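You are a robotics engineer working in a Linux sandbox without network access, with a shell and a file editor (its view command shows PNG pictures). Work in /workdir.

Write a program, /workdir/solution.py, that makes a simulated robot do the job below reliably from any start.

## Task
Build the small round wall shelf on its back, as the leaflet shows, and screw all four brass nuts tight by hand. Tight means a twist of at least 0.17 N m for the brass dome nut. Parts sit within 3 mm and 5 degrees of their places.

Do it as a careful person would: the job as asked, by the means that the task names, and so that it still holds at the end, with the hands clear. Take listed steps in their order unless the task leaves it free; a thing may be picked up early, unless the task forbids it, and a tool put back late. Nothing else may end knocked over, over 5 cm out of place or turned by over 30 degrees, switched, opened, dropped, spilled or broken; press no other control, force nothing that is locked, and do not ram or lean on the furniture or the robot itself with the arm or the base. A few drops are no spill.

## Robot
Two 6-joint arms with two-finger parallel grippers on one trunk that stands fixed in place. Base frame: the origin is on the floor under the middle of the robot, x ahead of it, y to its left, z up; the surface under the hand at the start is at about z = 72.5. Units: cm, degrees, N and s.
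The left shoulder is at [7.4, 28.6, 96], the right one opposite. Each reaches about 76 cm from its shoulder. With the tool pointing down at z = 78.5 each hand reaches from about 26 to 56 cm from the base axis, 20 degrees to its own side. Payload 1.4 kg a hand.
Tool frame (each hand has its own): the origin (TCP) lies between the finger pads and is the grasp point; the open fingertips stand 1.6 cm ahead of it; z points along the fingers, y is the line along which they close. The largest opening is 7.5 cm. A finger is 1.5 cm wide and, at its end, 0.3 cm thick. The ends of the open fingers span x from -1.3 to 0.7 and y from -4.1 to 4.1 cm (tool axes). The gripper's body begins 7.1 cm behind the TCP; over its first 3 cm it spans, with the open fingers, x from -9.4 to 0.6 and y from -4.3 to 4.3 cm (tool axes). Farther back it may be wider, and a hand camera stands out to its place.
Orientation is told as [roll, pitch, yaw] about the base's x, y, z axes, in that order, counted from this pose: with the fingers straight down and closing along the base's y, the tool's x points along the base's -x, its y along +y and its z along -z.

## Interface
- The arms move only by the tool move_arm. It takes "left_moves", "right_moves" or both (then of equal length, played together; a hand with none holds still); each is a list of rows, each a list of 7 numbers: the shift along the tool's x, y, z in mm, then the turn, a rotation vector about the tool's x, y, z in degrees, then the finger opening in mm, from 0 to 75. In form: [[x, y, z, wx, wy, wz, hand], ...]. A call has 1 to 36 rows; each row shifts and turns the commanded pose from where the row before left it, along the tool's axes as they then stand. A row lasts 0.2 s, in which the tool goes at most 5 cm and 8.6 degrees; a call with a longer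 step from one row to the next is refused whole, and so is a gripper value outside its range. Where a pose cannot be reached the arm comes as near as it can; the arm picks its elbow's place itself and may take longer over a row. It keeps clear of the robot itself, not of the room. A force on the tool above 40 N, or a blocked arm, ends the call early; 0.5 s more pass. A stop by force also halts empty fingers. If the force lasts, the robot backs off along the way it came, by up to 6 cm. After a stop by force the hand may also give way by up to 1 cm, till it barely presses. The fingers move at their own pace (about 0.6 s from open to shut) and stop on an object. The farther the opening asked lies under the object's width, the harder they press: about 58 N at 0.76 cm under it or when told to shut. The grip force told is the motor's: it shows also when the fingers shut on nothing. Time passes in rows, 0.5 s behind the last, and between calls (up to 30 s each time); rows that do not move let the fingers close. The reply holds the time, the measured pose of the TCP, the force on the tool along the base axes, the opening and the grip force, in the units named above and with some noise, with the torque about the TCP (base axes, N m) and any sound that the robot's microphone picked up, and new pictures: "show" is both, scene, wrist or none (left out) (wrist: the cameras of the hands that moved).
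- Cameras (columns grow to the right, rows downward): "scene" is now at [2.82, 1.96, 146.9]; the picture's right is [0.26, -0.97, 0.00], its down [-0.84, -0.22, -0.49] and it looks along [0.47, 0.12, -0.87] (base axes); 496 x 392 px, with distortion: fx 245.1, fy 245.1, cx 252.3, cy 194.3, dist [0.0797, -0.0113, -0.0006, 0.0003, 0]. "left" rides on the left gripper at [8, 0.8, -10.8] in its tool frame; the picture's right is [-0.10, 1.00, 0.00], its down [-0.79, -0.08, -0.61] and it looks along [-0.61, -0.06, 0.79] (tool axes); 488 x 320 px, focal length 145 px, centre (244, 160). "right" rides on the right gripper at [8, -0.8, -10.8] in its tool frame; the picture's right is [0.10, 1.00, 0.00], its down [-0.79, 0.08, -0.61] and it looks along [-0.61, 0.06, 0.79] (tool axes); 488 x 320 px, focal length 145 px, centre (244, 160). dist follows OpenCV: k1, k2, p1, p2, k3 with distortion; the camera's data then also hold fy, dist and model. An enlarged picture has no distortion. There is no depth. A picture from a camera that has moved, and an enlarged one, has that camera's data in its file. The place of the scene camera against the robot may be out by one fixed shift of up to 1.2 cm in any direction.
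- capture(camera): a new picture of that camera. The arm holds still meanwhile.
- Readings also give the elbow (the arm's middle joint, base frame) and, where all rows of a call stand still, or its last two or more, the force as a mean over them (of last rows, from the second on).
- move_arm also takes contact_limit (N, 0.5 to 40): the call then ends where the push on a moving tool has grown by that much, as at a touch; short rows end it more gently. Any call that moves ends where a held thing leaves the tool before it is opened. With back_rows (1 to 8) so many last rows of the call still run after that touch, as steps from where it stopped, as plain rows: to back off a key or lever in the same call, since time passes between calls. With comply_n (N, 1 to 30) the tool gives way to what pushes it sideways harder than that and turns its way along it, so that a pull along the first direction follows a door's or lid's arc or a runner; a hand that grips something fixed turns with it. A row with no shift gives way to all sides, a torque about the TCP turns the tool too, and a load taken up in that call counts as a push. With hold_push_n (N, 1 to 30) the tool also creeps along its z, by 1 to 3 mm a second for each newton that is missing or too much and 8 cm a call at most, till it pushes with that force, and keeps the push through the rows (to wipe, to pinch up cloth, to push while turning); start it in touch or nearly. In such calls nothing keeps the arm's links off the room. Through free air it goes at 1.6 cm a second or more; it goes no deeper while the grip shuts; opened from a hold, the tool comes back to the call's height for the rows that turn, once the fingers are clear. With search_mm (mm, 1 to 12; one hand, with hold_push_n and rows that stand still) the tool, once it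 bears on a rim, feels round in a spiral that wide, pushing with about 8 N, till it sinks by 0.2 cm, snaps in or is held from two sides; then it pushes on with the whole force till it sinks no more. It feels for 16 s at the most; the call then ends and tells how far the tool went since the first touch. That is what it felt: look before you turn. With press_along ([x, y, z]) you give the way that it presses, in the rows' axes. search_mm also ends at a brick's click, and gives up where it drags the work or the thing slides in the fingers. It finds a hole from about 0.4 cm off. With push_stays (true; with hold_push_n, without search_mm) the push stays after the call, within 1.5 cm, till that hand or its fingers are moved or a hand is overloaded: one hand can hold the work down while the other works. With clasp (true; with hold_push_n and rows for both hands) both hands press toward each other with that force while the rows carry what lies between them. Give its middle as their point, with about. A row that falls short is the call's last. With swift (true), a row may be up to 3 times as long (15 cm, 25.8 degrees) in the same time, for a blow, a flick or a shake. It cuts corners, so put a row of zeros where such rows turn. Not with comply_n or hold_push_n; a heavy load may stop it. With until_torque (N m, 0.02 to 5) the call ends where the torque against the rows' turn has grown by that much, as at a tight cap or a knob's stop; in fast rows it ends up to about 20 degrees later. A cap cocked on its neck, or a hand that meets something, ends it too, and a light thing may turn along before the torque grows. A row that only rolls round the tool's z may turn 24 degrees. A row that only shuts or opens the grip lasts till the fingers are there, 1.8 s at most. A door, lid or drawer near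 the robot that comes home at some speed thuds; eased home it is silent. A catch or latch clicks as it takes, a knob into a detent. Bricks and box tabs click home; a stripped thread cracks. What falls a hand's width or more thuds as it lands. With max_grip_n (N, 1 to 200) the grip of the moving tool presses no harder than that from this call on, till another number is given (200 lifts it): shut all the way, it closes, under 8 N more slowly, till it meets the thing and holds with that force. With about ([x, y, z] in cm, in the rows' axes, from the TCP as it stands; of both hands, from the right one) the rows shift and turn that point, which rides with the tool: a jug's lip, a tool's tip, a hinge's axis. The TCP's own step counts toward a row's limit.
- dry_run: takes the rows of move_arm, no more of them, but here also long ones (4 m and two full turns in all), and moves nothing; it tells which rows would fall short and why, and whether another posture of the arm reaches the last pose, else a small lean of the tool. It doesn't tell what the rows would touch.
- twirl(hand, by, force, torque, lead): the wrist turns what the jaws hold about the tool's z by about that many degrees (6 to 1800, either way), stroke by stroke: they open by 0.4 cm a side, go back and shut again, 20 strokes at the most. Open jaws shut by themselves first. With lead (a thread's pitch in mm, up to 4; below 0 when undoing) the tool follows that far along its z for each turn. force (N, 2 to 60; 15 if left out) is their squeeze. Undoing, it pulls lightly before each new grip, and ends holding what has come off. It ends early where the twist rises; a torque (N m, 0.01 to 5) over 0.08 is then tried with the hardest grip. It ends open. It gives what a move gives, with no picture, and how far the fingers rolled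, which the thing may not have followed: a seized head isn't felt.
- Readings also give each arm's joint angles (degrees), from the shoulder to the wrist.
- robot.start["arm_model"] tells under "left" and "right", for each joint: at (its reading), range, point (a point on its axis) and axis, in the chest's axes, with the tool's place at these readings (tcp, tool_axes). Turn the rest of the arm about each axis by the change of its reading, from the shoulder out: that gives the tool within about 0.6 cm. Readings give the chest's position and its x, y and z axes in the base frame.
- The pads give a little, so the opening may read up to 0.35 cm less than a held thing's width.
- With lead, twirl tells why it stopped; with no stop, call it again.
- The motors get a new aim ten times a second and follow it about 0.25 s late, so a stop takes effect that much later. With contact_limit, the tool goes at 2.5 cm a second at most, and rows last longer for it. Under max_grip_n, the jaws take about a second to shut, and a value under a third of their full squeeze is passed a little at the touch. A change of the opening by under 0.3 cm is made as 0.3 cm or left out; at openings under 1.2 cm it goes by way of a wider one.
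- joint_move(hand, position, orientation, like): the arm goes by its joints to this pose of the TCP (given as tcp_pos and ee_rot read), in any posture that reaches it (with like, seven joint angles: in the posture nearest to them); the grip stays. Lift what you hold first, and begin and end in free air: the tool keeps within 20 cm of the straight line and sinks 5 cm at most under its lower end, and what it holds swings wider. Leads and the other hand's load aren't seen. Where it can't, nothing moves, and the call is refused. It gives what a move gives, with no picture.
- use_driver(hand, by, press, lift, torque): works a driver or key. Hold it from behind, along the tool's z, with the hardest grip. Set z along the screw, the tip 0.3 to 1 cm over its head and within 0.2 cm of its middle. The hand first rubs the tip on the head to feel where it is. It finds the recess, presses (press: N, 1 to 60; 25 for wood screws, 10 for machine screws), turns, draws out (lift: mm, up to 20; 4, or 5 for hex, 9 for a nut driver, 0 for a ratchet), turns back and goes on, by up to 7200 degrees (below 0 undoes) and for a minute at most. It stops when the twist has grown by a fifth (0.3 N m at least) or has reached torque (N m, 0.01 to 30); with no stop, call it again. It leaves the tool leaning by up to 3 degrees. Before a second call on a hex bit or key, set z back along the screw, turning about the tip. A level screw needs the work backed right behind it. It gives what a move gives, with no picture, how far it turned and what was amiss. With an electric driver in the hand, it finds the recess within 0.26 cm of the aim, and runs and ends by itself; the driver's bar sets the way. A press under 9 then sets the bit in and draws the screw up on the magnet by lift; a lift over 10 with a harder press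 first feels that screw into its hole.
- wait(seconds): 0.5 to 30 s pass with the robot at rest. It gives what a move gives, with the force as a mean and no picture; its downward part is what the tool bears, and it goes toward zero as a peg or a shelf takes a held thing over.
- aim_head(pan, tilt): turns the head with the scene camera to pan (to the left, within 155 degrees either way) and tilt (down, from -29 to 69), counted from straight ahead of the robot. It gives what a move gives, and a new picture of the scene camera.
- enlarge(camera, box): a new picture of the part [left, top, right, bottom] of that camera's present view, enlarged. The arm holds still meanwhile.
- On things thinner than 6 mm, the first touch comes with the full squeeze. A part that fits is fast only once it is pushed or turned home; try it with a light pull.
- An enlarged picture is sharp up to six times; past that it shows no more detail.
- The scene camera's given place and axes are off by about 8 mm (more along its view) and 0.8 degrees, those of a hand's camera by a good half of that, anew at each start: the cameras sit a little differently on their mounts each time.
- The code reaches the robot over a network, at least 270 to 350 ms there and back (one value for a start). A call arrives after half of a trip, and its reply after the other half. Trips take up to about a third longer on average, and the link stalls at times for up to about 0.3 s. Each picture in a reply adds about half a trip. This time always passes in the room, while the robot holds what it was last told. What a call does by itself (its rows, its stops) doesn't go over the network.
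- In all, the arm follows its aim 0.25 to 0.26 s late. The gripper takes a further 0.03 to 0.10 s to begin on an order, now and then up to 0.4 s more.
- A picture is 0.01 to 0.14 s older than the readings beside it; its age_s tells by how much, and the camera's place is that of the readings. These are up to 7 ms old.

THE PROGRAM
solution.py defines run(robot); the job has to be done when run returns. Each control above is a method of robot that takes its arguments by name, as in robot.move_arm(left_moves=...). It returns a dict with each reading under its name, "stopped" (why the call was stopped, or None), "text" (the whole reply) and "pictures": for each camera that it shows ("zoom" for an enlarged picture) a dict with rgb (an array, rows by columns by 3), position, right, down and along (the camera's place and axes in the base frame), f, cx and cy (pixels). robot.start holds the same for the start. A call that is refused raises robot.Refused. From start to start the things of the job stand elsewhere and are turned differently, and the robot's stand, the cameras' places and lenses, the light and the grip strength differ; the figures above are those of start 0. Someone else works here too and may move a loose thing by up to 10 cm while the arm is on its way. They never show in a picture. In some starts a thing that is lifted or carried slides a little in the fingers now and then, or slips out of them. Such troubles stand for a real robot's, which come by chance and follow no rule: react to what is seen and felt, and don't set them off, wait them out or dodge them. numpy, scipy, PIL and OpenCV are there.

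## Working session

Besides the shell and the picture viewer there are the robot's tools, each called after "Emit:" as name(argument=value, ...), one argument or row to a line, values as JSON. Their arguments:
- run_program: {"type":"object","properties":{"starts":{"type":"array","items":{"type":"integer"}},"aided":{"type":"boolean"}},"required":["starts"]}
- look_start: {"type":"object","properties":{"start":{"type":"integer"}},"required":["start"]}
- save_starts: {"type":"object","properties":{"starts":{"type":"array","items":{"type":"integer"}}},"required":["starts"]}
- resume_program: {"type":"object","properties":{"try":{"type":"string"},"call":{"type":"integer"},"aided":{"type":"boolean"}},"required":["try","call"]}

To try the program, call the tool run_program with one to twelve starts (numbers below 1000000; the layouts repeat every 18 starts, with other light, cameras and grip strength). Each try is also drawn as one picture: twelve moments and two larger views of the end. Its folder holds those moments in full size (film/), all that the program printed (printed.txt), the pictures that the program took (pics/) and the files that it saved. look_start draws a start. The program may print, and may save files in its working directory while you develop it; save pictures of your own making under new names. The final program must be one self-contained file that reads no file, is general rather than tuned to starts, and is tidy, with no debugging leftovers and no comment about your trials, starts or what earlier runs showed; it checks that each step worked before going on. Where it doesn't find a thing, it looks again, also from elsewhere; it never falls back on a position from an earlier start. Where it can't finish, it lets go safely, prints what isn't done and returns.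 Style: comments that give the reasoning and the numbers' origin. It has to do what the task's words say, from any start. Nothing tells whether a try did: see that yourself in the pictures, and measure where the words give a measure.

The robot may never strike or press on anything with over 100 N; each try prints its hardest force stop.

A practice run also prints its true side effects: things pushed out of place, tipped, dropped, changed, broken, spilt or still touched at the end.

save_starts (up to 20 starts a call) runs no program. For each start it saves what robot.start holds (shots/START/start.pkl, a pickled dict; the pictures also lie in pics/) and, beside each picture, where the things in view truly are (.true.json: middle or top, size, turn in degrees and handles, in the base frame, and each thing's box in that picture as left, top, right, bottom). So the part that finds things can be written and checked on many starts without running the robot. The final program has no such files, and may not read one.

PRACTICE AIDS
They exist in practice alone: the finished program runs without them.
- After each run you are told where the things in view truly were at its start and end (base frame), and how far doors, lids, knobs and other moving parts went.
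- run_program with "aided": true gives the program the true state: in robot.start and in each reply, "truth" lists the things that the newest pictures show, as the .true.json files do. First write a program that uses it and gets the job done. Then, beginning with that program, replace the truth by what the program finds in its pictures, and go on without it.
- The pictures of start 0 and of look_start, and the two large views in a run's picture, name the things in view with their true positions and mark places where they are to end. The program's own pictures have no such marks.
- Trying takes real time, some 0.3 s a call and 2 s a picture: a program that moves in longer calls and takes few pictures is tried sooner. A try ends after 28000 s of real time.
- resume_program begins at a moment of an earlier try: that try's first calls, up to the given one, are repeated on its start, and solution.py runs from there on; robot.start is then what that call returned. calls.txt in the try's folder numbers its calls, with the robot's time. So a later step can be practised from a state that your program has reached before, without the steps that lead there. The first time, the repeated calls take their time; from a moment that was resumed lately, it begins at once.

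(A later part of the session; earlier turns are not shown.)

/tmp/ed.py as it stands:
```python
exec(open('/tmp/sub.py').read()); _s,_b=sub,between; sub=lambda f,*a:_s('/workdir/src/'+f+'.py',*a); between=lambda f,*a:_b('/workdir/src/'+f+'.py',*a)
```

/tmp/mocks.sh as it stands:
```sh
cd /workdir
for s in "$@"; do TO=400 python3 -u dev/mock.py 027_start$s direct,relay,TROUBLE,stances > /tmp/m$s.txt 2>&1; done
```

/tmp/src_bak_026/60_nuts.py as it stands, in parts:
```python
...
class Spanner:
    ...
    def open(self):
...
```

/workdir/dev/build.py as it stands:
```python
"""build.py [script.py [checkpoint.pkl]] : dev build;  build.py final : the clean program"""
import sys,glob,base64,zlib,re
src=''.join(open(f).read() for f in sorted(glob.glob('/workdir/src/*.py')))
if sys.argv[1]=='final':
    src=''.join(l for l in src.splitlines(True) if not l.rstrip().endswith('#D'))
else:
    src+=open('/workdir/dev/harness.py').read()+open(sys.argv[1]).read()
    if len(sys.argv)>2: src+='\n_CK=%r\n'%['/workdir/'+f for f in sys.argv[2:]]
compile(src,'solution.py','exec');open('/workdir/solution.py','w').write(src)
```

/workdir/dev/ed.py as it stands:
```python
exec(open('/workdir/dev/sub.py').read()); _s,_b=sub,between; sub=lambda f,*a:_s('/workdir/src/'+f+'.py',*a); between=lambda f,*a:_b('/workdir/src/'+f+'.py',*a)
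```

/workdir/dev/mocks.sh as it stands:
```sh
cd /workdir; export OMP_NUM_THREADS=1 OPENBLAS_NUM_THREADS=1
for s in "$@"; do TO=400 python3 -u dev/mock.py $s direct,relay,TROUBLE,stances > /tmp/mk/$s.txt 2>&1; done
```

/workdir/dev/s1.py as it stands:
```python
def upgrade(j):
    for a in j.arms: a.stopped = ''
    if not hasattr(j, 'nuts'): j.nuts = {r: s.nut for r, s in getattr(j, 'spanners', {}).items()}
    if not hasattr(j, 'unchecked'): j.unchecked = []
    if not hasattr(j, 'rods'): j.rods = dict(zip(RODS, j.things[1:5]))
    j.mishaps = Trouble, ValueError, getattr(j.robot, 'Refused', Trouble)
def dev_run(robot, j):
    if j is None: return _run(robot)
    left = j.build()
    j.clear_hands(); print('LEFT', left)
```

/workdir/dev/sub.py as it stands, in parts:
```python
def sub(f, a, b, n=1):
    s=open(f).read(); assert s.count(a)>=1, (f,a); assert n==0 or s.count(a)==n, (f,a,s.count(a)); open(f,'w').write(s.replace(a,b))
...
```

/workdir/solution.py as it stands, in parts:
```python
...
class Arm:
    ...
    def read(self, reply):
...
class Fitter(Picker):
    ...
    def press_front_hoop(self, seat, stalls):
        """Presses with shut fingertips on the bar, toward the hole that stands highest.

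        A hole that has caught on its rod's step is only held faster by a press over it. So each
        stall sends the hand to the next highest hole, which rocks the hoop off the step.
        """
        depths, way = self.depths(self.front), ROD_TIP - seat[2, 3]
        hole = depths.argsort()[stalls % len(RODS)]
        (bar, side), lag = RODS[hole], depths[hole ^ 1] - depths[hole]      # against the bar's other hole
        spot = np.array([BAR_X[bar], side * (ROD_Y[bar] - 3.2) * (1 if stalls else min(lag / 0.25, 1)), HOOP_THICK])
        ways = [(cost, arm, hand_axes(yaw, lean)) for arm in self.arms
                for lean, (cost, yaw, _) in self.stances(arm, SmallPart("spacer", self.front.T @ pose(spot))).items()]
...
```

```bash
cd /workdir; python3 - <<'E'
exec(open('/workdir/dev/ed.py').read())
sub('50_job',"is only held faster by a press over it. So each","does not give to a press over it. So each")
E
python3 dev/build.py dev/s1.py; (sh dev/mocks.sh 6 & sh dev/mocks.sh 30 & wait); tail -n 2 /tmp/mk/6.txt /tmp/mk/30.txt | cut -c1-90
python3 dev/build.py final; diff dev/final_043.py solution.py; cp solution.py dev/final_044.py; grep -cE "#D|note\(|checkpoint|_CK|pickle|open\(|truth|imwrite" solution.py; awk 'length>120' solution.py | wc -l; tail -14 solution.py; python3 -B -c "
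import importlib.util
s=importlib.util.spec_from_file_location('s','/workdir/solution.py');m=importlib.util.module_from_spec(s);s.loader.exec_module(m);print(m.run)"; grep -n "0\.34\|TIGHT" solution.py | head -5
```

```text
==> /tmp/mk/6.txt <==
the last check of the nuts 72s
LEFT [] least camera room 1.6889353405501524 ('right', array([ 22.13,  25.46, 138.4 ,   2.

==> /tmp/mk/30.txt <==
the last check of the nuts 89s
LEFT [] least camera room 5.191773204272195 ('right', array([ -2.5 ,  27.41, 136.96,  -0.6
2044c2044
<         A hole that has caught on its rod's step is only held faster by a press over it. So each
---
>         A hole that has caught on its rod's step does not give to a press over it. So each
0
0
        return [name for name, *_ in steps]


def run(robot):
    job = Job(robot)
    try:
        job.prepare()
    except job.mishaps as trouble:
        print(f"Nothing is built: {trouble}")
        return
    left = job.build()
    if not job.attempt("clearing the hands", job.clear_hands):
        left.append("clearing the hands")
    print("Not done: " + ", ".join(left) if left else "The shelf is built and its four nuts are tight.")
<function run at 0x7f26051a47c0>
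2155:SNUG, TIGHT = 0.12, 0.34            # N m: well over a free nut's drag, and twice the 0.17 asked for
2267:        withstood = self.turn_to(max(self.last, self.middle - 35), 2.5, TIGHT)
```

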